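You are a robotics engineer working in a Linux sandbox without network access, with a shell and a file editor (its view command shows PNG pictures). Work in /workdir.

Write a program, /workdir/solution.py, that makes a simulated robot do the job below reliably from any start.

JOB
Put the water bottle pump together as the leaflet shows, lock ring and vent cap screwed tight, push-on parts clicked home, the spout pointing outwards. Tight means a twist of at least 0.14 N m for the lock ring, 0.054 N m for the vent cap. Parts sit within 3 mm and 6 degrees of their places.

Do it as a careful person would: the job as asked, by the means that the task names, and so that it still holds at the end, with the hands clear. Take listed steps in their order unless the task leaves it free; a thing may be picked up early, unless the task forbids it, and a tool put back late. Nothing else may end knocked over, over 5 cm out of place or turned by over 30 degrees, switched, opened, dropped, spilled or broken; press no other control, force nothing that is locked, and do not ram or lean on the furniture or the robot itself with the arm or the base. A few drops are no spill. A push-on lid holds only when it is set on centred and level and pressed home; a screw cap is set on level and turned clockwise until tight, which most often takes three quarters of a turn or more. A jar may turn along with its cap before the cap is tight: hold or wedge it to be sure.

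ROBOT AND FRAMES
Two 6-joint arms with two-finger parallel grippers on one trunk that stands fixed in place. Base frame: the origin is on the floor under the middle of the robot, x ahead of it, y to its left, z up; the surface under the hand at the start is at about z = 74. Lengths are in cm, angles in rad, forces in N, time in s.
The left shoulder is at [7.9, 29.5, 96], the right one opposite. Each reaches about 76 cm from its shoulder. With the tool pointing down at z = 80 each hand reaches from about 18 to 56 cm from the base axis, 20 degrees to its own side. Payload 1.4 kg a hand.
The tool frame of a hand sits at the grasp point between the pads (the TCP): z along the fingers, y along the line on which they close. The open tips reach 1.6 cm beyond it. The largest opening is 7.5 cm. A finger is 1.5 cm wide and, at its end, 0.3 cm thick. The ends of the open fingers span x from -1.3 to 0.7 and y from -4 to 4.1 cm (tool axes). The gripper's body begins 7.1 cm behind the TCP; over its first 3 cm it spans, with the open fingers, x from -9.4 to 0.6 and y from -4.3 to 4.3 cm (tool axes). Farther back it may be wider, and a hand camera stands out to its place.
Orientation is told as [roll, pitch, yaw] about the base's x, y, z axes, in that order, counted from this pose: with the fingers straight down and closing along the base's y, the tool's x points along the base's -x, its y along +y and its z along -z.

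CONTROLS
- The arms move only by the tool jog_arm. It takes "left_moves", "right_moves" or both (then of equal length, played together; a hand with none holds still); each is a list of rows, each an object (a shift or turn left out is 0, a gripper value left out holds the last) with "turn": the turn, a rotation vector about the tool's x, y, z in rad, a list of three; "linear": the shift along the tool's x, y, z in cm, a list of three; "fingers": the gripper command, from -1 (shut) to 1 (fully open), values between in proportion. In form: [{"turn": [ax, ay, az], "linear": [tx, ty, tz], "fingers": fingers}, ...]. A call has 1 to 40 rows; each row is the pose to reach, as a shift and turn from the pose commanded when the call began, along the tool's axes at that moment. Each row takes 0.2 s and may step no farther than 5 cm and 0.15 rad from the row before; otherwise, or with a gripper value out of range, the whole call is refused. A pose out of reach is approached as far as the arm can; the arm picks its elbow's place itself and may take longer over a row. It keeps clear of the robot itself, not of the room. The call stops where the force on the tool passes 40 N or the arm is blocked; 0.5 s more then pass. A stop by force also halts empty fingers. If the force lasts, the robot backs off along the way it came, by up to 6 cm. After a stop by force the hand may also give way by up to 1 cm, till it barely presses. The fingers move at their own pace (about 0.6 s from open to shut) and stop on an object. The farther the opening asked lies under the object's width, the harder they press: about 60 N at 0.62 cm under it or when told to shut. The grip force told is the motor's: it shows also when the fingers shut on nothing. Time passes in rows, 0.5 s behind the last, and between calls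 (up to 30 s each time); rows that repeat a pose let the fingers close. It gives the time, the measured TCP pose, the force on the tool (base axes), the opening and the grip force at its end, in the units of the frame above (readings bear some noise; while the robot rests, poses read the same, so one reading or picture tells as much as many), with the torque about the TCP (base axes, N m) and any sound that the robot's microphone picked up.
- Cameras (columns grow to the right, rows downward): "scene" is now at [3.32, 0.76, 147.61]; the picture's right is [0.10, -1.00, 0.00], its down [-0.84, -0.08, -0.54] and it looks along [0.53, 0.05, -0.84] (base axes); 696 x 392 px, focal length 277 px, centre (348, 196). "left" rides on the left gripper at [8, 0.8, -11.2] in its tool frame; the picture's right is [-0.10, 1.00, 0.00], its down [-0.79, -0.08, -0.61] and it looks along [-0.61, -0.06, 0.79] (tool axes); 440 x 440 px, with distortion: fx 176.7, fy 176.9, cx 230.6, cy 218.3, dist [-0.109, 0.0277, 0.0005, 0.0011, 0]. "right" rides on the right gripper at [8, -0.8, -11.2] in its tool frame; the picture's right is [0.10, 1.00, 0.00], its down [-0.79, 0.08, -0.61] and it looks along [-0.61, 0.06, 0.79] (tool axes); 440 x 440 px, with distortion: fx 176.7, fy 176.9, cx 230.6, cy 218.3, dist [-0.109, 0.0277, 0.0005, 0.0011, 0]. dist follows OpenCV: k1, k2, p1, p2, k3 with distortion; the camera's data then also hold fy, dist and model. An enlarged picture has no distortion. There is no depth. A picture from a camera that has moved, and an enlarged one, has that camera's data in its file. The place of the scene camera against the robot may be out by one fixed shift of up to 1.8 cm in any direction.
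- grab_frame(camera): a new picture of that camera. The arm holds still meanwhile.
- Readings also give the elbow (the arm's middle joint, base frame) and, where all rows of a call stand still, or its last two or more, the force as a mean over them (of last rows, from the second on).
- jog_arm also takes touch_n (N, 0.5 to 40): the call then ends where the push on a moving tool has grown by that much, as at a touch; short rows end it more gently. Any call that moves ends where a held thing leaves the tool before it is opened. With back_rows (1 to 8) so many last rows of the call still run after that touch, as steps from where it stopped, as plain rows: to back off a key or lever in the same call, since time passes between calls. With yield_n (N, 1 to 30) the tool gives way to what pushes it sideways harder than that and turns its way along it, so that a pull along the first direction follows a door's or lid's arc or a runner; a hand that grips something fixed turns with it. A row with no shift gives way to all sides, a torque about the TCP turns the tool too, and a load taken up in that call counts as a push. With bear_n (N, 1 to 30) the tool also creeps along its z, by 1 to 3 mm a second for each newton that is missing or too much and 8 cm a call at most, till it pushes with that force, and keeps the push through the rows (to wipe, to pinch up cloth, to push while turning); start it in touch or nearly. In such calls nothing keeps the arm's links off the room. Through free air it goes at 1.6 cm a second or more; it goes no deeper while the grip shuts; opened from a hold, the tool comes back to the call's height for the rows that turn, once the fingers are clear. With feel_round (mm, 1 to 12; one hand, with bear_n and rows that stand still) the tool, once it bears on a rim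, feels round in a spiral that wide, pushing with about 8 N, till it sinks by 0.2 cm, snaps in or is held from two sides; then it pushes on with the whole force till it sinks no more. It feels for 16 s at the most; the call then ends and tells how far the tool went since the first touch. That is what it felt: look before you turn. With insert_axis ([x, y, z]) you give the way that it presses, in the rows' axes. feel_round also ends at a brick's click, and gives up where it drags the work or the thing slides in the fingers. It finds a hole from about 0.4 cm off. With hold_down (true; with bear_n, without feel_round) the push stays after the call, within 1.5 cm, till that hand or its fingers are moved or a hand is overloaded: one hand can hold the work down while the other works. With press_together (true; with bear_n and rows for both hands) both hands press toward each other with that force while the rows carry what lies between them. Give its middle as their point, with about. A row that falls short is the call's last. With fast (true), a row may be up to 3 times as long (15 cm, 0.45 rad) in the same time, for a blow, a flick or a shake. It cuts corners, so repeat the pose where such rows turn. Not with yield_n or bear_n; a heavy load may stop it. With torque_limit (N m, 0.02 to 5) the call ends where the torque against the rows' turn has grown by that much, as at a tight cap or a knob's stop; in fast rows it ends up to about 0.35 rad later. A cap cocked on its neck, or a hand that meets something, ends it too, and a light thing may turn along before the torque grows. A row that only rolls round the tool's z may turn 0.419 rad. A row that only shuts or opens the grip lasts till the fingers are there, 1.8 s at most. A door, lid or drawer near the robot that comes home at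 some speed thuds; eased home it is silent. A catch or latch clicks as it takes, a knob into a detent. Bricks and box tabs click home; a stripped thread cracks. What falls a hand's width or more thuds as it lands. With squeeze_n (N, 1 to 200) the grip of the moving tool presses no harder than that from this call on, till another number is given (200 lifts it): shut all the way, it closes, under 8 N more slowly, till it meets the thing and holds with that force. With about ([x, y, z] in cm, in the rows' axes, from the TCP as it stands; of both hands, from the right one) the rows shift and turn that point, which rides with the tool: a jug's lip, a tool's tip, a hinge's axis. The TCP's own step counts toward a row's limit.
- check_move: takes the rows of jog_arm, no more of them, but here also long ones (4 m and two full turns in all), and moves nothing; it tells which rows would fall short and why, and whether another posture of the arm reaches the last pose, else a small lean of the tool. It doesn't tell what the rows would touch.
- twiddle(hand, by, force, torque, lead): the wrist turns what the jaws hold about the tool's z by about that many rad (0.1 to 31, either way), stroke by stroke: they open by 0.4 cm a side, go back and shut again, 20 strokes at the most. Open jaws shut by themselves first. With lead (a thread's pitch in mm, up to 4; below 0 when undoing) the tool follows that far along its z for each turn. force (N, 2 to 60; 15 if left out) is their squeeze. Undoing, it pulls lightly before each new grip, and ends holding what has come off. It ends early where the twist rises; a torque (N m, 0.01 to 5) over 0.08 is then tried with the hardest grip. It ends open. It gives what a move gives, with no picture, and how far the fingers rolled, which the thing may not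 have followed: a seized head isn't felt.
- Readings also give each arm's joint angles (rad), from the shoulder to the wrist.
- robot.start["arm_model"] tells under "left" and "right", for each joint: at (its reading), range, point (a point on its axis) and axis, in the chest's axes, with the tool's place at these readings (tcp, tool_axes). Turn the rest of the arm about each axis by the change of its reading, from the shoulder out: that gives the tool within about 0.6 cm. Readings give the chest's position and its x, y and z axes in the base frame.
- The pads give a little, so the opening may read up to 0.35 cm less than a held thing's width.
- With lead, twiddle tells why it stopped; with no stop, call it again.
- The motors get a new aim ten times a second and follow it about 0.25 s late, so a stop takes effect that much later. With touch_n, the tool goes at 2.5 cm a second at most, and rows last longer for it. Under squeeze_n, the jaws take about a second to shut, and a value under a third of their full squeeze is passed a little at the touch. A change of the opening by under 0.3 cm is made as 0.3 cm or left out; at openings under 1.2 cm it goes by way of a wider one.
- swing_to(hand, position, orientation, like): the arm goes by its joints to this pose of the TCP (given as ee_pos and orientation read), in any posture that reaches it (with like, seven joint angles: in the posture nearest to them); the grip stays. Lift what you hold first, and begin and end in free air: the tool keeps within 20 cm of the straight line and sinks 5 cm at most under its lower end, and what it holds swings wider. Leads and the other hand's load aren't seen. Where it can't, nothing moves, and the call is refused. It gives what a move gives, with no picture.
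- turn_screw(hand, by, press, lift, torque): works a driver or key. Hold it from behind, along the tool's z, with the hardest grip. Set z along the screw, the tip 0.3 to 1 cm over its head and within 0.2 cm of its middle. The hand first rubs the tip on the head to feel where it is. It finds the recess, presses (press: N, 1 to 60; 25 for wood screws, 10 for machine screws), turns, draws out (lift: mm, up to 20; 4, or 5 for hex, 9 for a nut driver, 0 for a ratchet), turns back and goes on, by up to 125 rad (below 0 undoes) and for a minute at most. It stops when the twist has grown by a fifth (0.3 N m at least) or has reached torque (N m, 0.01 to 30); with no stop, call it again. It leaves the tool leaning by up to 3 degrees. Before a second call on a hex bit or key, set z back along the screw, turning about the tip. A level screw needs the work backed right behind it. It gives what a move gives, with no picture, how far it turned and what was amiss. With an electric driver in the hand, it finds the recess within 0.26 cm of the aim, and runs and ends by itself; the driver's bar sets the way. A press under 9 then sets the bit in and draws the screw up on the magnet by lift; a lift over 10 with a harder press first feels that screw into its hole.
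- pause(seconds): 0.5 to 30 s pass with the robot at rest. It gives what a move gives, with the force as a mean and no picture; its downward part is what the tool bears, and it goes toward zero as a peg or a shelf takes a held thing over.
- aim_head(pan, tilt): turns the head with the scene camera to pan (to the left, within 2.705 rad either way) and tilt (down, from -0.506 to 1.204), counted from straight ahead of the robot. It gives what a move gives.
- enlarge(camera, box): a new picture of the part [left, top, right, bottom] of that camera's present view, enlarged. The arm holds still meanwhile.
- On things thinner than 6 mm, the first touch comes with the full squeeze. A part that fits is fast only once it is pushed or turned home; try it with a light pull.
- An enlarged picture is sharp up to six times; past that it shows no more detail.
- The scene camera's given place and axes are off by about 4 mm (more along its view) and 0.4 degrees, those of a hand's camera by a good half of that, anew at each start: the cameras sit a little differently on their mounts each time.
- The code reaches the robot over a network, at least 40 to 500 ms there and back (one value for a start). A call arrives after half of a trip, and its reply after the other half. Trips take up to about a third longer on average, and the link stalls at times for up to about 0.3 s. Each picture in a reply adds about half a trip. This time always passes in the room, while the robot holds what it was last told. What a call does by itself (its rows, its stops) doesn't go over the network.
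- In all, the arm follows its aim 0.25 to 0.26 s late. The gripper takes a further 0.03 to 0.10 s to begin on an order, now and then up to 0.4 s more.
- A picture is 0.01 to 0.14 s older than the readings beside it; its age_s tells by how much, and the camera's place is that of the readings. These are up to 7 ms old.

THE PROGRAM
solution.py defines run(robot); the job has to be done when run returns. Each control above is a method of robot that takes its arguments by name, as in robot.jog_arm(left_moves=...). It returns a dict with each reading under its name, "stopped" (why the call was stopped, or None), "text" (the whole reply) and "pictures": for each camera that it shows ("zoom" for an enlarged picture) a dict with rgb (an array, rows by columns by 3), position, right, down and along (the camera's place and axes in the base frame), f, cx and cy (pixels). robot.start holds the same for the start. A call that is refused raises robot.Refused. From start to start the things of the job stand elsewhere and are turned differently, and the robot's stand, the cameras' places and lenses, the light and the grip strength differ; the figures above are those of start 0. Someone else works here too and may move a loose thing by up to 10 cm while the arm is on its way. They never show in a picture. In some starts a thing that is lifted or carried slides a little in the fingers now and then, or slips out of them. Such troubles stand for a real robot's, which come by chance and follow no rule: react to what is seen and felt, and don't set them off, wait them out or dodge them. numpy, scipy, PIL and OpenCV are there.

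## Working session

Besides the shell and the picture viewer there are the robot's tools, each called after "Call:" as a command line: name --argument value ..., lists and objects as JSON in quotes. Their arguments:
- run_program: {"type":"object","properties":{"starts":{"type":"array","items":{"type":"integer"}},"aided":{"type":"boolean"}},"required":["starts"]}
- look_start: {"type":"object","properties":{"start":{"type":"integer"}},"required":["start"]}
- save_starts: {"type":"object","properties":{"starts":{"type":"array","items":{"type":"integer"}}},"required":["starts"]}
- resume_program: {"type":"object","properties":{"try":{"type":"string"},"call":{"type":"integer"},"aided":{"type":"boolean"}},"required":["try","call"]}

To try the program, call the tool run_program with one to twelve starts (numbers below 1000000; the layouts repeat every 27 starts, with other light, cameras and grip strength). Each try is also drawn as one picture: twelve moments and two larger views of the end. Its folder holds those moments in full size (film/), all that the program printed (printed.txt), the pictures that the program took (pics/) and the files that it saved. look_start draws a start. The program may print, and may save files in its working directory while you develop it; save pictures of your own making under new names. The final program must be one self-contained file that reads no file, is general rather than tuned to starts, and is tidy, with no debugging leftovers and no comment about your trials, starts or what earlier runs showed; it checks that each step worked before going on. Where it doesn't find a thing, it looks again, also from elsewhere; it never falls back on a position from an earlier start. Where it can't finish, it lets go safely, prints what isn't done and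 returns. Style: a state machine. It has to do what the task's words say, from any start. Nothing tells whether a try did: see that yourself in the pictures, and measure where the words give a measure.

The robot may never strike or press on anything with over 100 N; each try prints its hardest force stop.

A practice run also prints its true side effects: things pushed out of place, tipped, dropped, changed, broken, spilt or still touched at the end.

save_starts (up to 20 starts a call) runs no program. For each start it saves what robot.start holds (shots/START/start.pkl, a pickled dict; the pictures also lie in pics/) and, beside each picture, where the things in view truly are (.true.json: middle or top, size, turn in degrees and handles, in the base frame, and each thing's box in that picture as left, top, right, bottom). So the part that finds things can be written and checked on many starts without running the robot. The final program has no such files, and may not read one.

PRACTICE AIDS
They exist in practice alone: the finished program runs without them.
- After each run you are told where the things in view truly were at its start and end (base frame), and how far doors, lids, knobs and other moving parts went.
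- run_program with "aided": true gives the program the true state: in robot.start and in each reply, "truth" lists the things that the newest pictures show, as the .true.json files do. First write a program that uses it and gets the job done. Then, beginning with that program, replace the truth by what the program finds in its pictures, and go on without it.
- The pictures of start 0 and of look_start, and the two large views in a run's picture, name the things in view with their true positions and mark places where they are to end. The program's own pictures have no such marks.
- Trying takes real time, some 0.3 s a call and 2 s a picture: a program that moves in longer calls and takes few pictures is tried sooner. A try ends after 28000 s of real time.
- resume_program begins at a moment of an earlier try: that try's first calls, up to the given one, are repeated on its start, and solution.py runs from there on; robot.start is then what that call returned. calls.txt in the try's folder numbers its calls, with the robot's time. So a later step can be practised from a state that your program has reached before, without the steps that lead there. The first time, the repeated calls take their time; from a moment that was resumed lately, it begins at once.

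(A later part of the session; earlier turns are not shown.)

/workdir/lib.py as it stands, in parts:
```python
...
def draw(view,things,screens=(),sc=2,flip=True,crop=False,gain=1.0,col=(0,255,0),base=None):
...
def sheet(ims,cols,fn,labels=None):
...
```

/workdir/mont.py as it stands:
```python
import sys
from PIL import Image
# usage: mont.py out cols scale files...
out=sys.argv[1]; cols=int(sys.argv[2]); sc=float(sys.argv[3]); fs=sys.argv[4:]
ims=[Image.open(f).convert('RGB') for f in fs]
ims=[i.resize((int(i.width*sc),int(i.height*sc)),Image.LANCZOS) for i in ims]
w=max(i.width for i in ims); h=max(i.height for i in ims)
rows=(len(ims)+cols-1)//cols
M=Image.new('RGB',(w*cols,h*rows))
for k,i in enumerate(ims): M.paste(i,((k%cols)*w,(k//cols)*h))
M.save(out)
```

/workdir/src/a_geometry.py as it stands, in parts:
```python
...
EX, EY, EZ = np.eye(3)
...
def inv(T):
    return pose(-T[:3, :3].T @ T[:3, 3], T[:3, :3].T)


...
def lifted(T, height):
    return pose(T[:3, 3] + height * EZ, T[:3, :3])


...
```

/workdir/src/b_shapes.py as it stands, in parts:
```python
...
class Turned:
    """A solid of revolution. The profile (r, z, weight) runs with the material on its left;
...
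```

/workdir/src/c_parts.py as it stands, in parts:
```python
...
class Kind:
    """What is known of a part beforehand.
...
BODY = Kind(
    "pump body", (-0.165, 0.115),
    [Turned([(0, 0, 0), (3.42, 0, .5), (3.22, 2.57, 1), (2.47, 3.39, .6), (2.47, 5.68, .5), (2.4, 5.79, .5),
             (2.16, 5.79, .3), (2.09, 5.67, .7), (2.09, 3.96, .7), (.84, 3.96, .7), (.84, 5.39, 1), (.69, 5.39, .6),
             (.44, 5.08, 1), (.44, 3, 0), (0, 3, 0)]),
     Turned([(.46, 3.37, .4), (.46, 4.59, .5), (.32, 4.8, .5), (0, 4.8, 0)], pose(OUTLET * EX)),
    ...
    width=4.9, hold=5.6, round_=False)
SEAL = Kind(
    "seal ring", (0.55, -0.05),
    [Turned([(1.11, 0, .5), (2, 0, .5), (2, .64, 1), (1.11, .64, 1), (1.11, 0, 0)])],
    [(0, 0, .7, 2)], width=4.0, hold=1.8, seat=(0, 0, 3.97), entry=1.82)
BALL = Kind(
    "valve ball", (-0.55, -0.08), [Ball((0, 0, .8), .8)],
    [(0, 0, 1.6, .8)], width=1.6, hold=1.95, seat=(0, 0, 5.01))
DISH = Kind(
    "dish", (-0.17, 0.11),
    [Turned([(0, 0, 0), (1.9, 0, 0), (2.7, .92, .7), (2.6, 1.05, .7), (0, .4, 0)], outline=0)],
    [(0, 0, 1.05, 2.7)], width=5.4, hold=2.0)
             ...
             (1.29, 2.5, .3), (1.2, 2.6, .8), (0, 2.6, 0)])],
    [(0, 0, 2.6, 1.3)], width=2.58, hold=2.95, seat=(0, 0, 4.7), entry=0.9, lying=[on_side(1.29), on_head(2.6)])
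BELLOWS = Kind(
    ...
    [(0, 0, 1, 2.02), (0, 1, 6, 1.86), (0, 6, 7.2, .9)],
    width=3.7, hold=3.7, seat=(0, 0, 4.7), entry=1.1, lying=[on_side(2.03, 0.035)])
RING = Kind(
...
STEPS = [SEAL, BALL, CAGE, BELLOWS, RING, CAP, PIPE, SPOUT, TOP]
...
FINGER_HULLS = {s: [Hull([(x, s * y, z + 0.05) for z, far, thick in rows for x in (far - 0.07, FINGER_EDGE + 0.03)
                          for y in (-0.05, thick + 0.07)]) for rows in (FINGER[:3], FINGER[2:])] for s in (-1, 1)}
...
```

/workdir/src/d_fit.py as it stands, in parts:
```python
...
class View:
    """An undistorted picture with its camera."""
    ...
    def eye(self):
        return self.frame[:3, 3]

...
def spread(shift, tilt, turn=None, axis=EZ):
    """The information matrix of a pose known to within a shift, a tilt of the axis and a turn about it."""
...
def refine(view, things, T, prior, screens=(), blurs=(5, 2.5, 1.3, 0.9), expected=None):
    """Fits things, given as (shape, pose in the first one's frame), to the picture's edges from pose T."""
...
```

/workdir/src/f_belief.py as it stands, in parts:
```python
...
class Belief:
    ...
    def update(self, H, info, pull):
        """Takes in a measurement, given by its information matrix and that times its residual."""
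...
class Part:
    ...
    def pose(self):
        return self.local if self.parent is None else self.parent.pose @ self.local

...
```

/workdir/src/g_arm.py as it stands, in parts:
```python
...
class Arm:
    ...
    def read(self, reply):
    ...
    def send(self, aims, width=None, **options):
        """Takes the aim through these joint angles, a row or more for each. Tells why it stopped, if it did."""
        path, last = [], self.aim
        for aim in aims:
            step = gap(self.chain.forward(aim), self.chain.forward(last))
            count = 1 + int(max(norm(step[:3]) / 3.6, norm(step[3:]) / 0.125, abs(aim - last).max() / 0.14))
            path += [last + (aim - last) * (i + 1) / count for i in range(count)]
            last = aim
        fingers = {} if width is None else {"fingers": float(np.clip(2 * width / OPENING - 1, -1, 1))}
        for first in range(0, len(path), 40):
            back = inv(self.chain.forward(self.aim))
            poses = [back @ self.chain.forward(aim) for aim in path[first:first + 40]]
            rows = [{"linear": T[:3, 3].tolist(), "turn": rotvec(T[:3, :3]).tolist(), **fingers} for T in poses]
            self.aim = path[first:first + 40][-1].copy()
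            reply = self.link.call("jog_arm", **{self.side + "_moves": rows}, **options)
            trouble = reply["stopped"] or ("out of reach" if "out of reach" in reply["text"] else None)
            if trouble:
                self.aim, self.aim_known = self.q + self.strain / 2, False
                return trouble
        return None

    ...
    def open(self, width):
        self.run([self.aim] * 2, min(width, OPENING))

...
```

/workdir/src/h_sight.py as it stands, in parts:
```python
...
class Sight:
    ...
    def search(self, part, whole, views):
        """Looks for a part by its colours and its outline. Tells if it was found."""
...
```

Call:
resume_program --try "011_start0" --call 57

```text
start 0: the program ran to its end; ended at 240 s after 155 calls; force stops 0; side effects: pump body is still touched; picture: runs/013_start0/film.png
truly, at the start (base frame, cm): pump body middle [49.0, 1.4, 76.9], turned -98.0 degrees; seal ring middle [57.8, -2.6, 74.4], turned -31.0 degrees; valve ball middle [46.4, 17.2, 75.2], turned -120.0 degrees; bellows middle [34.6, 19.7, 77.6], turned 105.0 degrees; valve cage middle [47.1, 29.6, 75.3], turned 165.0 degrees; lock ring middle [50.5, -13.4, 74.9], turned 114.0 degrees; vent cap middle [42.8, -12.9, 74.8], turned 132.0 degrees; riser pipe middle [41.4, -2.6, 74.8], turned 158.0 degrees; spout middle [34.4, 1.0, 74.8], turned 129.0 degrees; press top middle [51.0, -25.9, 75.0], turned -49.0 degrees; new lamp disc middle [37.0, -50.0, 74.9], turned -90.0 degrees; small dish middle [46.4, 17.2, 74.5], turned -120.0 degrees; frosted lens middle [47.0, -47.0, 74.8], turned -90.0 degrees; spot lamp base middle [44.0, -65.0, 76.9], turned -90.0 degrees; reflector middle [55.0, -53.0, 75.2], turned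 -90.0 degrees; burnt lamp disc middle [33.0, -75.0, 74.9], turned -90.0 degrees
truly, at the end (base frame, cm): pump body middle [38.6, 10.7, 76.9], turned -161.0 degrees; seal ring middle [38.8, 10.7, 78.4], turned -133.0 degrees; valve ball middle [38.7, 10.8, 79.8], turned -94.0 degrees; bellows middle [34.6, 19.7, 77.6], turned 105.0 degrees; valve cage middle [38.7, 10.7, 80.2], turned 127.0 degrees; lock ring middle [50.5, -13.4, 74.9], turned 114.0 degrees; vent cap middle [42.8, -12.9, 74.8], turned 132.0 degrees; riser pipe middle [41.4, -2.6, 74.8], turned 158.0 degrees; spout middle [34.4, 1.0, 74.8], turned 129.0 degrees; press top middle [51.0, -25.9, 75.0], turned -49.0 degrees; small dish middle [46.4, 17.2, 74.5], turned -120.0 degrees; new lamp disc middle [37.0, -50.0, 74.9], turned -90.0 degrees; frosted lens middle [47.0, -47.0, 74.8], turned -90.0 degrees; leaflet middle [72.5, 0.3, 87.3], turned -88.0 degrees; reflector middle [55.0, -53.0, 75.2], turned -90.0 degrees; spot lamp base middle [44.0, -65.0, 76.9], turned -90.0 degrees
EXC ^^^^
  File "solution.py", line 982, in open
    self.run([self.aim] * 2, min(width, OPENING))
    ~~~~~~~~^^^^^^^^^^^^^^^^^^^^^^^^^^^^^^^^^^^^^
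  File "solution.py", line 871, in run
    raise Setback(f"the {self.side} arm stopped: {trouble}")
<run_path>.Setback: the left arm stopped: out of reach
```

```bash
cd /workdir && cat $(ls -d runs/* | tail -1)/log.txt | cut -c1-170
```

```text
[57 0] fetch seal ring left 
[57 0] move seal ring  
[57 0] take seal ring left 0.78 
[57 0] park right
[60 78]   fit#1 l seal ring 0.64 296 [ 0.07 -0.6   0.04] [-0.3 -1.   2.3]
[62 81]   hover l 1 calls; miss [ 0.09  0.04 -0.02] [-0.1  0.3 -0.3] up 28 lag [  7  29 -18 -29  11  11]
[63 81]   fit#2 l seal ring 0.18 369 [0.77 0.25 0.25] [-0.5 -1.7 -3.1]
[64 83] SETBACK the seal ring is not where it was
[64 83] park left
[65 88] park right
[67 88]   fit#3 s pump body 0.80 624 [0.25 0.05 0.02] [ 0.  -0.   0.5]
[68 88]   fit#4 s dish 0.72 150 [ 0.02 -0.22  0.21] [ 0.2 -0.4 -1. ]
[69 88]   fit#5 s seal ring 0.03 109 [-0.06 -0.22  0.  ] [-0.   0.  -0.1]
[69 88]   fit#6 s valve cage 0.80 116 [-0.04  0.    0.03] [-0.   0.  -0.1]
[69 88]   fit#7 s bellows 0.76 337 [-0.09 -0.05  0.18] [ 0.   0.  -0.1]
[69 88]   fit#8 s lock ring 0.91 182 [-0.11  0.04  0.19] [-0.1 -0.2  0.2]
[70 88]   fit#9 s vent cap 0.91 51 [ 0.02 -0.02 -0.04] [-0.  -0.1 -0.1]
[70 88]   fit#10 s riser pipe 0.83 136 [-0.05  0.01  0.02] [ 0.5 -0.1 -0.2]
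[70 88]   fit#11 s spout 0.77 172 [ 0.11  0.01 -0.3 ] [ 0.4  0.2 -0.1]
[71 88]   fit#12 s press top 0.86 194 [-0.08  0.05  0.13] [-0.2 -0.2  0.2]
[71 88]   fit#13 s seal ring 0.91 108 [ 0.16 -0.03 -0.21] [0.1 0.2 0.3]
[71 88] fetch seal ring left 
[71 88] move seal ring  
[71 88] take seal ring left 0.78 
[71 88] park right
[73 96]   fit#14 l seal ring 0.65 304 [0.17 0.07 0.05] [-0.6 -1.1  0.9]
[75 99]   hover l 1 calls; miss [-0.04  0.23  0.06] [ 0.3  0.  -0. ] up 30 lag [  7  22   2 -43 -13 -14]
[76 99]   fit#15 l seal ring 0.54 387 [-0.02 -0.04  0.03] [-0.7 -0.8  2.4]
[78 102]   hover l 2 calls; miss [-0.02  0.02  0.01] [-0.1 -0.4  0.8] up 25 lag [  7  21   1 -30 -13 -12]
[81 105]   descend [ 0.17 -0.28 -0.16 -0.31 -0.2  -0.93] F [-1.  2.  2.  4.  7.  7.]
[83 109] put_down left left 0.78 
[85 116]   fit#16 l seal ring 0.46 304 [ 0.31 -0.61 -0.18] [-1.9 -1.   0.1]
[87 119]   hover l 1 calls; miss [-0.02  0.06 -0.  ] [-0.3  0.3 -0. ] up 32 lag [  7  21   9 -28 -17  10]
[88 120]   descend [ 0.26 -0.01  0.06  0.52 -0.92 -0.12] F [-2.  1.  5.  3. 17. -2.]
[90 123] fetch seal ring left 
[90 123] take seal ring left 0.00 
[90 123] park right
[92 127]   fit#17 l seal ring 0.87 311 [ 0.3   0.1  -0.18] [ 0.1  0.  -0.1]
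[94 130]   hover l 1 calls; miss [-0.2   0.04  0.12] [-0.   0.2 -0.2] up 32 lag [  8  22 -13 -25 -14  10]
[95 130]   fit#18 l seal ring 0.90 386 [-0.04  0.02 -0.07] [ 0.3  0.1 -0. ]
[96 132]   hover l 1 calls; miss [ 0.02 -0.06 -0.  ] [ 0.2 -0.4 -0.4] up 30 lag [ 10  20 -11 -29 -14  12]
[97 133]   descend [ 0.09  0.05 -0.24 -0.12  0.13  0.41] F [-5. -1.  2.  4. 19. -2.]
[99 137] CHECKPOINT seal 99
[99 137] line_up left seal ring 
[101 140]   fit#19 l pump body 0.65 635 [-0.01 -0.11 -0.02] [-0.2  0.3 -0. ]
[102 140]   fit#20 l seal ring 0.72 335 [ 0.27 -0.28 -0.61] [-1.3 -3.9  0.2]
[110 152]   hover l 7 calls; miss [-0.07 -0.01  0.03] [ 0.1  0.8 -0.1] up 29 lag [ 11  23   6 -28  13  11]
[111 152]   fit#21 l pump body 0.70 586 [-0.02 -0.04 -0.03] [-0.1  0.4 -0.2]
[112 152]   fit#22 l seal ring 0.72 336 [-0.04 -0.05 -0.01] [0.1 0.1 0. ]
[113 152]   fit#23 s pump body 0.74 436 [ 0.04  0.01 -0.01] [-0.2 -0.2  0.1]
[114 152]   fit#24 s seal ring 0.79 77 [-0.17  0.22  0.28] [-0.7  4.8  1. ]
[115 155]   hover l 1 calls; miss [ 0.06  0.04 -0.01] [0.1 0.1 0.3] up 32 lag [  9  30  11 -26  22  22]
[116 155]   fit#25 l pump body 0.69 598 [-0.04  0.   -0.08] [-0.1  0.5 -0.1]
[117 155]   fit#26 l seal ring 0.68 334 [ 0.16 -0.05 -0.43] [ 0.4 -3.7  0.7]
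[118 157]   hover l 1 calls; miss [-0.02 -0.02  0.  ] [ 0.2  0.  -0.1] up 31 lag [ 12  31  11 -24  24  21]
[119 157]   fit#27 l pump body 0.69 589 [ 0.01 -0.06 -0.  ] [-0.1  0.3 -0.1]
[120 157]   fit#28 l seal ring 0.73 334 [ 0.09 -0.07  0.02] [ 0.1 -0.2  0. ]
[120 157]   hover l 0 calls; miss [-0.07  0.01  0.03] [-0.1  0.1 -0.2] up 32 lag [ 12  31  11 -24  24  21]
[121 158]   descend [ 0.   -0.03 -0.37  0.55 -0.21  0.16] F [-3.  2.  3. -5. 10. -7.]
[122 158]   fit#29 l pump body 0.69 610 [-0.1   0.04 -0.02] [-0.   0.5 -0.1]
[123 158]   fit#30 l seal ring 0.77 276 [-0.1   0.05  0.  ] [-0.5 -1.   0.1]
[123 158] seal ring off seat [ 0.05 -0.01  1.27] tilt 1.4
[126 161]   fit#31 l pump body 0.72 758 [0.04 0.03 0.01] [-0.1  0.2 -0.3]
[127 161]   fit#32 l seal ring 0.67 115 [ 0.13 -0.03 -0.07] [1.7 2.2 0. ]
[127 161] seal ring off seat [-0.11  0.06 -0.04] tilt 2.8
[127 161] CHECKPOINT sealin 127
[127 161] fetch valve ball left 
[127 161] take valve ball left 0.00 
[127 161] park right
[129 164]   fit#33 l dish 0.71 272 [ 0.08 -0.01  0.02] [ 0.1 -0.1 -0.3]
[133 170]   hover l 3 calls; miss [-0.01  0.25  0.05] [0.  0.2 0.1] up 33 lag [  5  33   0 -13 -15 -14]
[134 170]   fit#34 l dish 0.69 414 [-0.03 -0.04 -0.04] [-0.1  0.2  0. ]
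[135 171]   hover l 1 calls; miss [ 0.05  0.06 -0.02] [-0.1 -0.1 -0.1] up 31 lag [  6  30   1 -31 -14 -13]
[136 172]   descend [ 0.07 -0.1  -0.1  -0.13 -0.2   0.08] F [-2.  1.  3.  7. 11.  2.]
[138 176] line_up left valve ball 
[140 178]   fit#35 l pump body 0.69 757 [ 0.05  0.04 -0.01] [-0.1  0.2 -0.1]
[141 178]   fit#36 l valve ball 0.82 43 [ 0.   -0.03  0.11] [ 0.1  0.  -0. ]
[146 186]   hover l 4 calls; miss [-0.01 -0.03 -0.  ] [-0.1  0.8 -0.6] up 28 lag [  7  24  -4 -29  14   8]
[147 186]   fit#37 l pump body 0.70 728 [-0.07 -0.02 -0.03] [-0.   0.3 -0.3]
[148 186]   fit#38 l valve ball 0.85 44 [-0.09  0.12  0.02] [-1.  -0.4 -0.1]
[149 186]   fit#39 s pump body 0.74 500 [ 0.04  0.01 -0.06] [-0.1 -0.1 -0.1]
[150 186]   fit#40 s valve ball 0.00 0 [0. 0. 0.] [0. 0. 0.]
[153 192]   hover l 3 calls; miss [-0.02 -0.04 -0.  ] [-0.3  0.2 -0.5] up 29 lag [  8  24  10 -32  16  10]
[154 192]   fit#41 l pump body 0.70 726 [ 0.05 -0.05  0.01] [-0.1  0.2 -0.2]
[155 192]   fit#42 l valve ball 0.84 43 [ 0.01 -0.03  0.05] [0.2 0.  0. ]
[155 192]   hover l 0 calls; miss [-0.   -0.04 -0.01] [-0.2  0.6 -0.5] up 28 lag [  8  24  10 -32  16  10]
[158 194]   descend [ 0.15 -0.1   0.06 -0.02 -1.19  0.53] F [-5.  4.  8. -8.  3. -3.]
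[159 194]   fit#43 l pump body 0.68 676 [-0.09  0.   -0.08] [-0.   0.4 -0.3]
[160 194]   fit#44 l valve ball 0.89 45 [-0.1   0.06  0.19] [-0.3 -0.6  0. ]
[160 194] valve ball off seat [-0.14  0.15  0.15] tilt 1.7
[163 198]   fit#45 l pump body 0.68 747 [ 0.07 -0.02 -0.01] [-0.1  0.1 -0.2]
[164 198]   fit#46 l valve ball 0.74 56 [0.03 0.01 0.05] [-0.1  0.3  0. ]
[164 198] valve ball off seat [-0.03 -0.    0.05] tilt 0.3
[164 198] CHECKPOINT ballin 164
[164 198] fetch valve cage left 
[164 198] take valve cage left 0.00 
[164 198] park right
[166 201]   fit#47 l valve cage 0.67 327 [0.   0.11 0.02] [-0.  -0.  -0.1]
[168 204]   hover l 1 calls; miss [-0.   -0.14  0.  ] [-0.4 -0.4 -0.4] up 31 lag [ 12  27   9 -30  15  16]
[169 204]   fit#48 l valve cage 0.69 369 [ 0.03 -0.02 -0.03] [-0.  -0.1  0.1]
[170 206]   hover l 1 calls; miss [-0.11  0.02  0.06] [-0.5 -0.1 -0.1] up 30 lag [ 10  25   8 -25  14  13]
[171 207]   descend [ 0.21 -0.15 -0.17  0.66 -0.06  0.11] F [ 0.  2.  3. -8. 10. -9.]
[173 211] line_up left valve cage 
[175 214]   fit#49 l pump body 0.69 648 [ 0.01 -0.03  0.02] [-0.  0. -0.]
[176 214]   fit#50 l valve cage 0.73 300 [ 0.21 -0.1   0.07] [ 0.5 -0.7 -0. ]
[180 220]   hover l 3 calls; miss [ 0.05 -0.02 -0.03] [ 0.2 -0.1 -1. ] up 24 lag [  8  24   8 -28 -11   8]
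[181 220]   fit#51 l pump body 0.65 616 [ 0.01 -0.07  0.  ] [-0.1  0.1 -0.1]
[182 220]   fit#52 l valve cage 0.77 309 [-0.14  0.08 -0.06] [ 0.2  0.  -0. ]
[183 220]   fit#53 s pump body 0.73 447 [ 0.01 -0.05  0.02] [-0.  -0.2  0.1]
[184 220]   fit#54 s valve cage 0.77 73 [ 0.06 -0.07 -0.06] [-0.3 -0.1 -0. ]
[186 224]   hover l 2 calls; miss [0.03 0.06 0.  ] [ 0.2  0.2 -0.9] up 28 lag [  7  23  10 -33 -11   8]
[187 224]   fit#55 l pump body 0.67 636 [ 0.   -0.06  0.  ] [ 0.   0.1 -0.1]
[188 224]   fit#56 l valve cage 0.74 323 [-0.11  0.    0.09] [0.1 0.1 0. ]
[190 227]   hover l 2 calls; miss [ 0.01 -0.06 -0.02] [ 0.   0.3 -1.1] up 27 lag [  8  21  10 -36 -11   8]
[191 227]   fit#57 l pump body 0.67 637 [ 0.01 -0.02 -0.02] [ 0.1  0.1 -0. ]
[192 227]   fit#58 l valve cage 0.74 325 [-0.03  0.05  0.02] [-0.   0.2  0. ]
[192 227]   hover l 0 calls; miss [ 0.02 -0.09 -0.03] [ 0.   0.2 -1.2] up 27 lag [  8  21  10 -36 -11   8]
[193 228]   descend [ 0.16 -0.1  -0.07 -0.38 -0.69  1.15] F [-1.  1.  4. 17.  7. -2.]
[194 228]   fit#59 l pump body 0.70 567 [ 0.06  0.   -0.01] [ 0.1  0.2 -0. ]
[195 228]   fit#60 l valve cage 0.77 328 [-0.03  0.09  0.  ] [-0.1  0.2  0. ]
[195 228] valve cage off seat [-0.08  0.04  0.51] tilt 0.7
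[195 228] CHECKPOINT cageon 195
[197 230]   fit#61 l pump body 0.69 554 [ 0.08 -0.07 -0.03] [ 0.1  0.2 -0.1]
[198 230]   fit#62 l valve cage 0.72 329 [-0.02 -0.04  0.02] [ 0.1 -0.1 -0. ]
[198 230] valve cage off seat [-0.04  0.03  0.19] tilt 0.4 [-1.  2.  5. 12. 16. -2.]
[200 232]   fit#63 l pump body 0.70 551 [ 0.02 -0.01 -0.12] [ 0.1  0.2 -0. ]
[201 232]   fit#64 l valve cage 0.71 321 [-0.01 -0.   -0.01] [ 0.1  0.1 -0. ]
[201 232] 5 valve cage off seat [-0.02  0.05  0.14] tilt 0.5 [-2.  3.  9. 18. 15. -1.]
[203 233]   fit#65 l pump body 0.69 554 [ 0.03 -0.06 -0.17] [ 0.1  0.2 -0.1]
[204 233]   fit#66 l valve cage 0.73 315 [ 0.03 -0.02  0.01] [ 0.  0. -0.]
[204 233] 10 valve cage off seat [-0.01  0.08  0.04] tilt 0.4 [-2.  2. 12. 22. 21. -4.]
[206 235]   fit#67 l pump body 0.69 550 [ 0.03 -0.08 -0.21] [ 0.   0.3 -0. ]
[207 235]   fit#68 l valve cage 0.73 320 [0.02 0.02 0.  ] [-0.   0.1  0. ]
[207 235] 15 valve cage off seat [0.   0.13 0.  ] tilt 0.5 [-2.  1. 17. 27. 27. -1.]
[209 236]   fit#69 l pump body 0.68 548 [ 0.03 -0.02 -0.27] [0.  0.2 0.1]
[210 236]   fit#70 l valve cage 0.73 324 [-0.02  0.04  0.21] [ 0.6  0.6 -0. ]
[210 236] 20 valve cage off seat [-0.04  0.14 -0.05] tilt 0.4 [ 1.  1. 23. 30. 32. -3.]
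[212 240]    REPLY jog_arm None left hand out of reach, approached as far as the arm can: row 1 (row 1: the arm can't take that pose from this posture; short by 0.0 cm an
[212 240] Traceback (most recent call last):
  File "solution.py", line 1749, in dev_run
    try: fn(robot)
         ~~^^^^^^^
  File "solution.py", line 1782, in main
    L.sink(T,pt,0,[10,0]); seat(H,L,p); checkpoint(H,'cagein')
                           ~~~~^^^^^^^
  File "solution.py", line 1758, in seat
    T=part.pose; H.release(arm,1.0); arm.slide_to(lifted(arm.pose,3.5))
                 ~~~~~~~~~^^^^^^^^^
  File "solution.py", line 1546, in release
    arm.open(arm.width + by)
    ~~~~~~~~^^^^^^^^^^^^^^^^
  File "solution.py", line 982, in open
    self.run([self.aim] * 2, min(width, OPENING))
    ~~~~~~~~^^^^^^^^^^^^^^^^^^^^^^^^^^^^^^^^^^^^^
  File "solution.py", line 871, in run
    raise Setback(f"the {self.side} arm stopped: {trouble}")
<run_path>.Setback: the left arm stopped: out of reach

[212 240] real 98 s
```

```bash
cd /workdir && cat > rec.py <<'E'
from lib import *
np.set_printoptions(precision=1,suppress=True,linewidth=200)
rec=pickle.load(open('runs/%s/rec.pkl'%sys.argv[1],'rb')); a,b=int(sys.argv[2]),int(sys.argv[3]); side=sys.argv[4] if len(sys.argv)>4 else 'left'
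for n,name,k,r,arms in rec:
    if a<=n<=b:
        aim,q,T=arms[side=='right']
        ex=[l for l in r['text'].split('\n') if not l.startswith(('time_s','left_','right_','chest','head','left joints','right joints'))]
        print(n,name[:5],'q',q.round(3).tolist(),'lag',((aim-q)*1000).round().astype(int),'p',np.array(r[side+'_ee_pos']).round(2).tolist(),'F',np.array(r[side+'_ft_force']),'Tz',r[side+'_ft_torque'][2],'w',r[side+'_width'],r[side+'_grip_force'],*ex)
E
python rec.py 013_start0 193 212; python mont.py tmp/m.png 5 1 runs/013_start0/ov/{002,015,016,022,024,030,032,044,060,070}.png
```

```text
193 jog_a q [0.576, 0.643, 1.603, 0.8, 1.571, -0.086] lag [  6  26   8 -23 -11   8] p [38.65, 9.29, 82.16] F [-0.7  0.6  3.5] Tz -0.02 w 2.42 16.1
196 jog_a q [0.576, 0.65, 1.604, 0.793, 1.571, -0.085] lag [  6  40   7 -42 -11   8] p [38.66, 9.27, 81.84] F [-1.1  2.2  5.4] Tz -0.02 w 2.42 16.5
199 jog_a q [0.576, 0.651, 1.606, 0.79, 1.57, -0.086] lag [  6  52  16 -60 -12   7] p [38.64, 9.27, 81.77] F [-2.4  3.   8.7] Tz -0.01 w 2.42 16.4
202 jog_a q [0.577, 0.654, 1.606, 0.788, 1.57, -0.087] lag [  5  70  28 -80 -15   8] p [38.63, 9.24, 81.66] F [-2.2  1.6 12.5] Tz -0.04 w 2.42 15.7
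205 jog_a q [0.578, 0.656, 1.605, 0.787, 1.57, -0.086] lag [   4   90   40 -101  -18    7] p [38.63, 9.19, 81.6] F [-2.1  0.8 17.4] Tz -0.01 w 2.42 16.3
208 jog_a q [0.576, 0.662, 1.608, 0.779, 1.568, -0.084] lag [   6  105   49 -114  -20    5] p [38.66, 9.19, 81.31] F [ 0.9  0.8 22.6] Tz -0.03 w 2.45 17.7
211 jog_a q [0.577, 0.658, 1.607, 0.788, 1.57, -0.086] lag [  6  24   4  18 -10   8] p [38.58, 9.29, 81.51] F [-1.8  2.2  5.1] Tz 0.02 w 2.42 16.0
212 jog_a q [0.574, 0.657, 1.604, 0.789, 1.574, -0.087] lag [  8  25   7  18 -14  10] p [38.75, 9.37, 81.61] F [0.1 0.3 1.2] Tz 0.01 w 3.43 0.0 left hand out of reach, approached as far as the arm can: row 1 (row 1: the arm can't take that pose from this posture; short by 0.0 cm and 0.052 rad)
```

View /workdir/tmp/m.png

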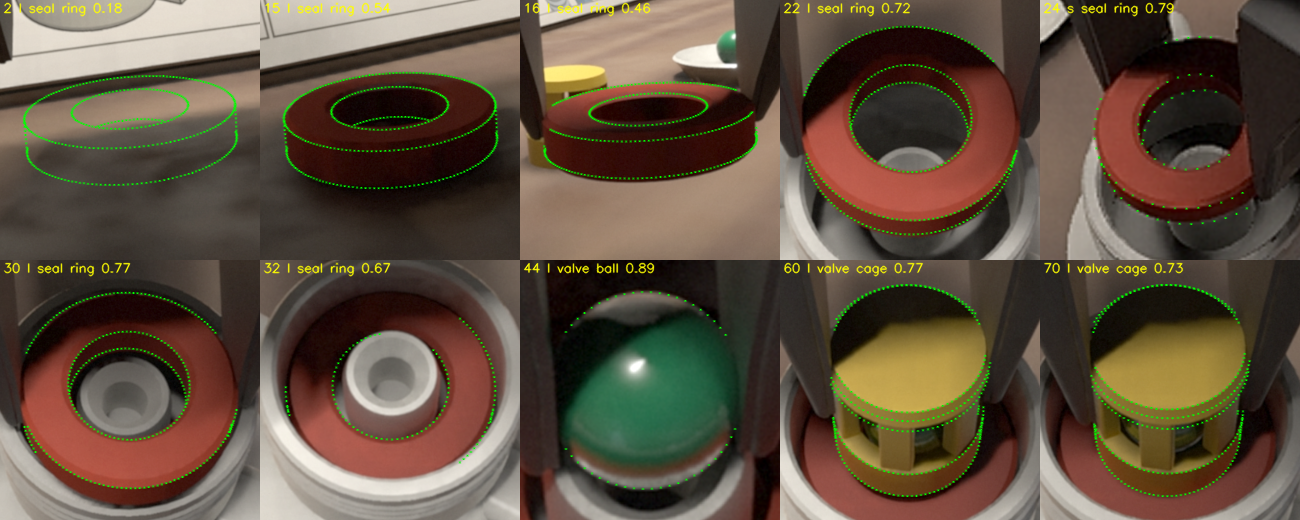

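```bash
cd /workdir && cat >> lib.py <<'E'
def load_view(path):
    v,side,name,T0,T,members,arms=pickle.load(open(path,'rb'))
    view=View.__new__(View); view.__dict__.update(v)
    r,g,b=cv2.split(cv2.GaussianBlur(view.rgb.astype(np.float32),(0,0),0.8)); view.planes=cv2.merge([(r+g+b)/3,1.2*(r-g),1.2*(b-g)])
    screens=[]
    for A,w in arms: screens+=[(FINGER_HULLS[s],A@pose(s*w/2*EY)) for s in (-1,1)]
    view.side,view.name,view.T0,view.T,view.members,view.arms,view.screens=side,name,T0,T,members,arms,screens
    return view
KINDS={k.name:k for k in (BODY,DISH,*STEPS)}
E
cat > tmp/seal.py <<'E'
from lib import *
vs=[load_view('runs/013_start0/ov/%03d.pkl'%i) for i in (14,15,16,17,18,22,30,24,13)]
def shape(ri,ro,h,c,w):
    return [Turned([(ri+c,0,0),(ro-c,0,w[0]),(ro,c,w[1]),(ro,h-c,w[2]),(ro-c,h,w[3]),(ri+c,h,w[3]),(ri,h-c,w[2]),(ri,c,w[1]),(ri+c,0,w[0])])]
ims=[]
for ri,ro,h,c in [(1.1,2,.8,.1),(1.1,2,.8,.07),(1.1,2,.8,.13),(1.1,2,.75,.1),(1.05,2,.8,.1),(1.15,2,.8,.1)]:
    sh=[(shape(ri,ro,h,c,(.4,.4,.6,.6)),np.eye(4))]; out=[]
    for v in vs:
        f=max((refine(v,sh,lifted(v.T,d),spread(.3,.1),v.screens,blurs=(3,2,1.3,.9)) for d in (-.15,0,-.08)),key=lambda f:f.score); out.append(f.score)
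        if not out[:-1] and c==.07: done=True
        if (ri,h,c)==(1.1,.8,.1): ims.append(draw(v,[(sh[0][0],f.T)],v.screens,crop=400,gain=1.6,flip=v.side!='scene')); print(f.T[:3,3],np.degrees(f.T[:2,2]), (inv(v.arms[0][0])@f.T)[:3,3])
    print(ri,ro,h,c,np.array(out),np.mean(out))
sheet(ims[1:],4,'tmp/a.png')
E
python tmp/seal.py
```

```text
[ 57.338 -10.721  73.99 ] [-0.24  0.23] [1.092 0.966 5.527]
[ 57.178 -10.828  73.952] [0.113 0.361] [2.729 0.397 2.466]
[38.837 36.844 76.919] [0.844 0.52 ] [ 0.608 -0.043  2.134]
[40.612 36.15  73.782] [ 0.224 -0.288] [-0.848 -0.268  5.19 ]
[40.416 36.126 73.899] [ 0.285 -0.261] [1.004 0.357 2.815]
[37.454 10.535 80.526] [-2.079  0.947] [-0.188 -0.117  2.203]
[36.952 10.813 79.23 ] [-0.32   0.093] [-0.01  -0.048  2.224]
[37.343 10.803 80.722] [2.981 3.838] [0.063 0.031 2.016]
[ 57.464 -10.864  73.634] [ 0.272 -0.077] [ -3.079 -55.234  30.584]
1.1 2 0.8 0.1 [0.739 0.679 0.59  0.698 0.729 0.544 0.564 0.681 0.747] 0.6634817404220197
1.1 2 0.8 0.07 [0.585 0.495 0.487 0.606 0.6   0.521 0.491 0.692 0.794] 0.585595395637104
1.1 2 0.8 0.13 [0.627 0.537 0.577 0.64  0.65  0.513 0.591 0.657 0.692] 0.6093383671003857
1.1 2 0.75 0.1 [0.673 0.626 0.585 0.671 0.692 0.525 0.559 0.689 0.738] 0.6397463022142236
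1.05 2 0.8 0.1 [0.65  0.558 0.51  0.607 0.581 0.443 0.511 0.661 0.745] 0.5850691180001745
1.15 2 0.8 0.1 [0.673 0.607 0.52  0.549 0.56  0.423 0.444 0.609 0.684] 0.5633456998170054
```

View /workdir/tmp/a.png

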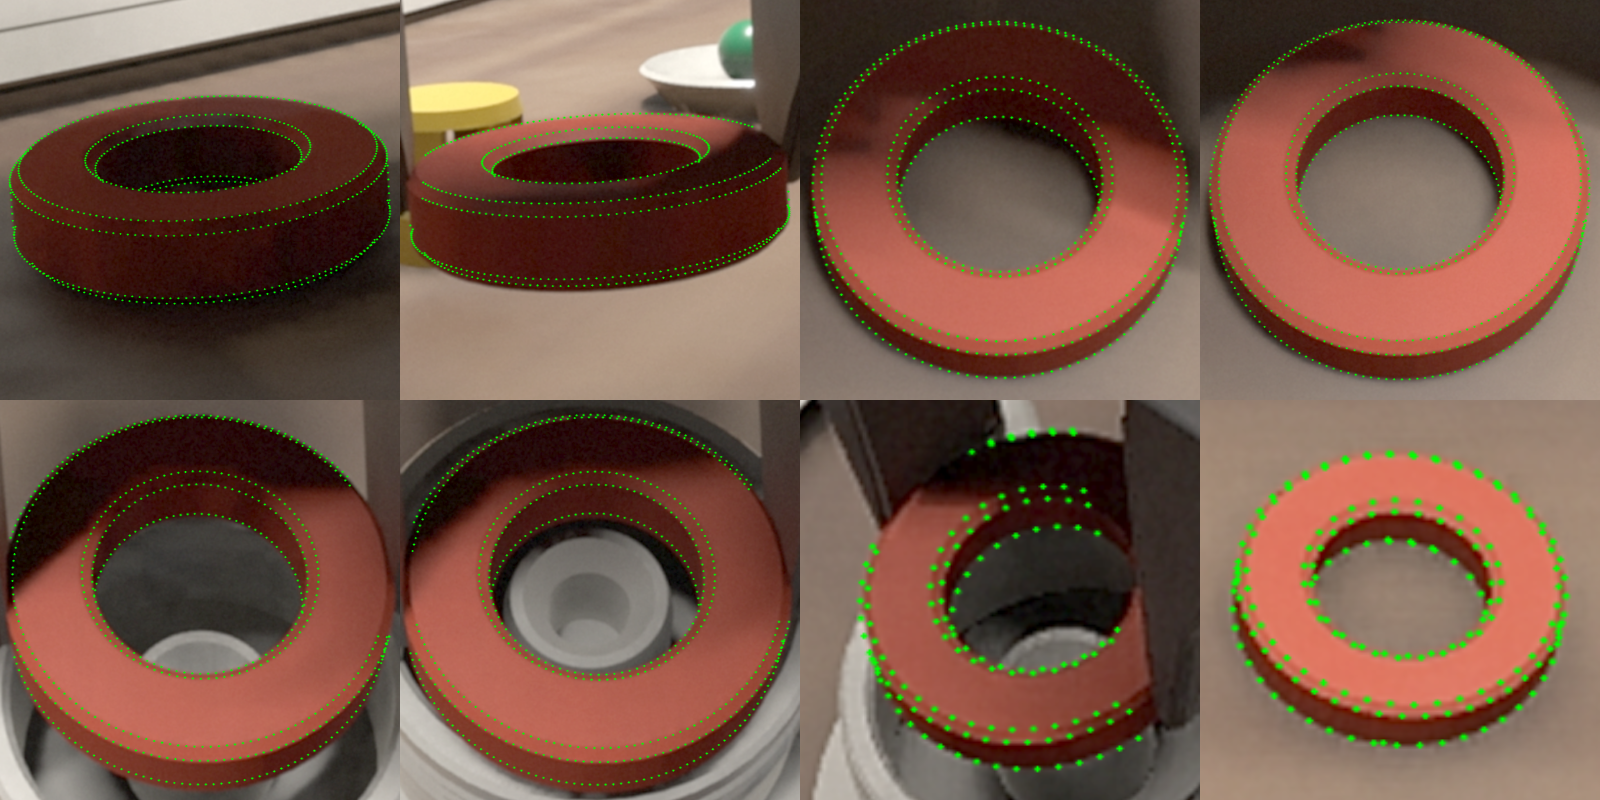

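```bash
cd /workdir && python rec.py 013_start0 81 83 | cut -c1-200; python rec.py 013_start0 97 99| cut -c1-200;  python rec.py 013_start0 121 125| cut -c1-200; python rec.py 013_start0 136 138| cut -c1-200; python rec.py 013_start0 103 110| cut -c1-200
python - <<'E'
s=open('/workdir/src/c_parts.py').read()
old=s[s.index('SEAL = Kind('):s.index('BALL = Kind(')]
new='''SEAL = Kind(
    "seal ring", (0.55, -0.05),
    [Turned([(1.2, 0, 0), (1.9, 0, .2), (2, .1, .5), (2, .7, .8), (1.9, .8, .4), (1.2, .8, .4), (1.1, .7, .8),
             (1.1, .1, .6), (1.2, 0, 0)])],
    [(0, 0, .8, 2)], width=4.0, hold=1.85, seat=(0, 0, 4.0), entry=1.8)
'''
s=s.replace(old,new).replace("width=2.58, hold=2.95, seat=(0, 0, 4.7), entry=0.9","width=2.58, hold=2.95, seat=(0, 0, 4.85), entry=0.6")
s=s.replace("width=3.7, hold=3.7, seat=(0, 0, 4.7), entry=1.1","width=3.7, hold=3.7, seat=(0, 0, 4.8), entry=1.0")
open('/workdir/src/c_parts.py','w').write(s)
s=open('/workdir/src/g_arm.py').read()
s=s.replace('''            trouble = reply["stopped"] or ("out of reach" if "out of reach" in reply["text"] else None)
''','''            short = re.search(r"short by ([\\d.]+) cm and ([\\d.]+) rad", reply["text"])
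            trouble = reply["stopped"] or (short and (float(short[1]) > 0.3 or float(short[2]) > 0.12) and short[0])
''')
open('/workdir/src/g_arm.py','w').write(s)
s=open('/workdir/src/a_geometry.py').read()
open('/workdir/src/a_geometry.py','w').write("import re\n\n"+s)
E
```

```text
81 jog_a q [0.731, 1.289, 0.792, 0.216, 1.801, 0.257] lag [  6  35   2 -12 -13 -10] p [57.46, -12.5, 77.61] F [-0.6  2.1  1.9] Tz 0.07 w 5.77 0.0
82 jog_a q [0.732, 1.288, 0.795, 0.214, 1.8, 0.255] lag [  5  35  -1  -9 -11  -8] p [57.43, -12.51, 77.57] F [-2.3  2.2  4.1] Tz 0.05 w 3.64 4.3
83 jog_a q [0.741, 1.13, 0.979, 0.207, 1.812, 0.267] lag [  7 -40  16  25  19  15] p [55.62, -11.49, 80.56] F [11.1 -8.7 -3.4] Tz -0.11 w 3.64 3.8
97 jog_a q [-0.201, 0.737, 1.748, 0.584, 1.58, 0.29] lag [  9  24 -13 -18 -14  11] p [42.46, 36.33, 75.49] F [-4.8 -0.6  2.3] Tz -0.02 w 5.84 0.0
98 jog_a q [-0.2, 0.738, 1.749, 0.58, 1.579, 0.291] lag [  8  24 -13 -14 -13  10] p [42.55, 36.28, 75.47] F [-5.9 -0.4  3.9] Tz -0.03 w 3.71 3.7
99 jog_a q [-0.2, 0.652, 1.728, 0.698, 1.587, 0.29] lag [  7 -33 -22  29  17  10] p [42.07, 36.3, 79.1] F [ 0.1  0.4 -4.4] Tz -0.03 w 3.71 3.6
121 jog_a q [0.569, 0.72, 1.513, 0.905, 1.569, -0.063] lag [  7  23   7 -16  16  16] p [38.29, 9.67, 81.48] F [-2.8  1.7  2.9] Tz -0.07 w 3.71 4.1
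124 jog_a q [0.57, 0.722, 1.509, 0.907, 1.569, -0.062] lag [  7  20  10 -19  16  15] p [38.29, 9.64, 81.46] F [-0.3  1.   2.1] Tz -0.07 w 4.72 0.0
125 jog_a q [0.571, 0.675, 1.453, 1.02, 1.569, -0.06] lag [  5 -34 -15  24  16  13] p [38.04, 9.72, 84.71] F [ 0.3  0.7 -5.1] Tz -0.07 w 4.72 0.1
136 jog_a q [0.33, 0.905, 1.384, 0.773, 1.575, 0.017] lag [  6  32  -1 -22 -12 -11] p [46.42, 16.18, 76.38] F [-2.3  1.1  3.3] Tz 0.02 w 3.5 0.1
137 jog_a q [0.331, 0.906, 1.385, 0.765, 1.575, 0.019] lag [  6  31  -2 -14 -12 -13] p [46.53, 16.11, 76.32] F [-2.6  0.6  3.5] Tz 0.06 w 1.5 5.4
138 jog_a q [0.329, 0.843, 1.354, 0.875, 1.587, 0.032] lag [  7 -39 -18  27  18  13] p [46.15, 16.44, 79.76] F [ 0.1  0.6 -4.2] Tz -0.05 w 1.5 5.7
103 jog_a q [0.563, 0.69, 1.505, 0.956, 1.561, -0.053] lag [ -6  26 -22  24 -16 -14] p [37.84, 10.05, 82.91] F [-9.1  5.   0.2] Tz 0.1 w 3.71 3.6
104 jog_a q [0.564, 0.692, 1.49, 0.925, 1.56, -0.056] lag [ 10  23  -6 -34 -15 -12] p [38.85, 9.33, 82.99] F [-4.6  3.7  1.3] Tz 0.11 w 3.71 3.6
105 jog_a q [0.566, 0.678, 1.527, 0.907, 1.562, -0.059] lag [  8  30  12 -29  23  22] p [38.31, 9.65, 82.72] F [ 1.  -0.4  2.9] Tz -0.07 w 3.71 3.2
106 jog_a q [0.564, 0.682, 1.532, 0.899, 1.569, -0.05] lag [  9  26   7 -29  15  12] p [38.37, 9.79, 82.44] F [-0.6  1.7  2.7] Tz -0.1 w 3.71 4.3
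107 jog_a q [0.568, 0.678, 1.53, 0.897, 1.571, -0.05] lag [  7  19   9 -32  14  13] p [38.44, 9.62, 82.61] F [-2.1  2.6  2.1] Tz -0.09 w 3.71 3.5
108 jog_a q [0.568, 0.664, 1.534, 0.878, 1.572, -0.05] lag [  7  27   4 -13  13  13] p [38.87, 9.35, 82.98] F [-0.5  0.6  2.5] Tz -0.04 w 3.71 3.8
109 jog_a q [0.565, 0.665, 1.534, 0.89, 1.572, -0.05] lag [ 10  27   4 -28  13  12] p [38.69, 9.6, 83.0] F [-0.7  2.   2.8] Tz -0.09 w 3.71 3.8
110 jog_a q [0.565, 0.668, 1.532, 0.892, 1.571, -0.048] lag [ 11  23   6 -28  13  11] p [38.64, 9.59, 82.9] F [-1.9  1.7  2.1] Tz -0.07 w 3.71 3.8
```

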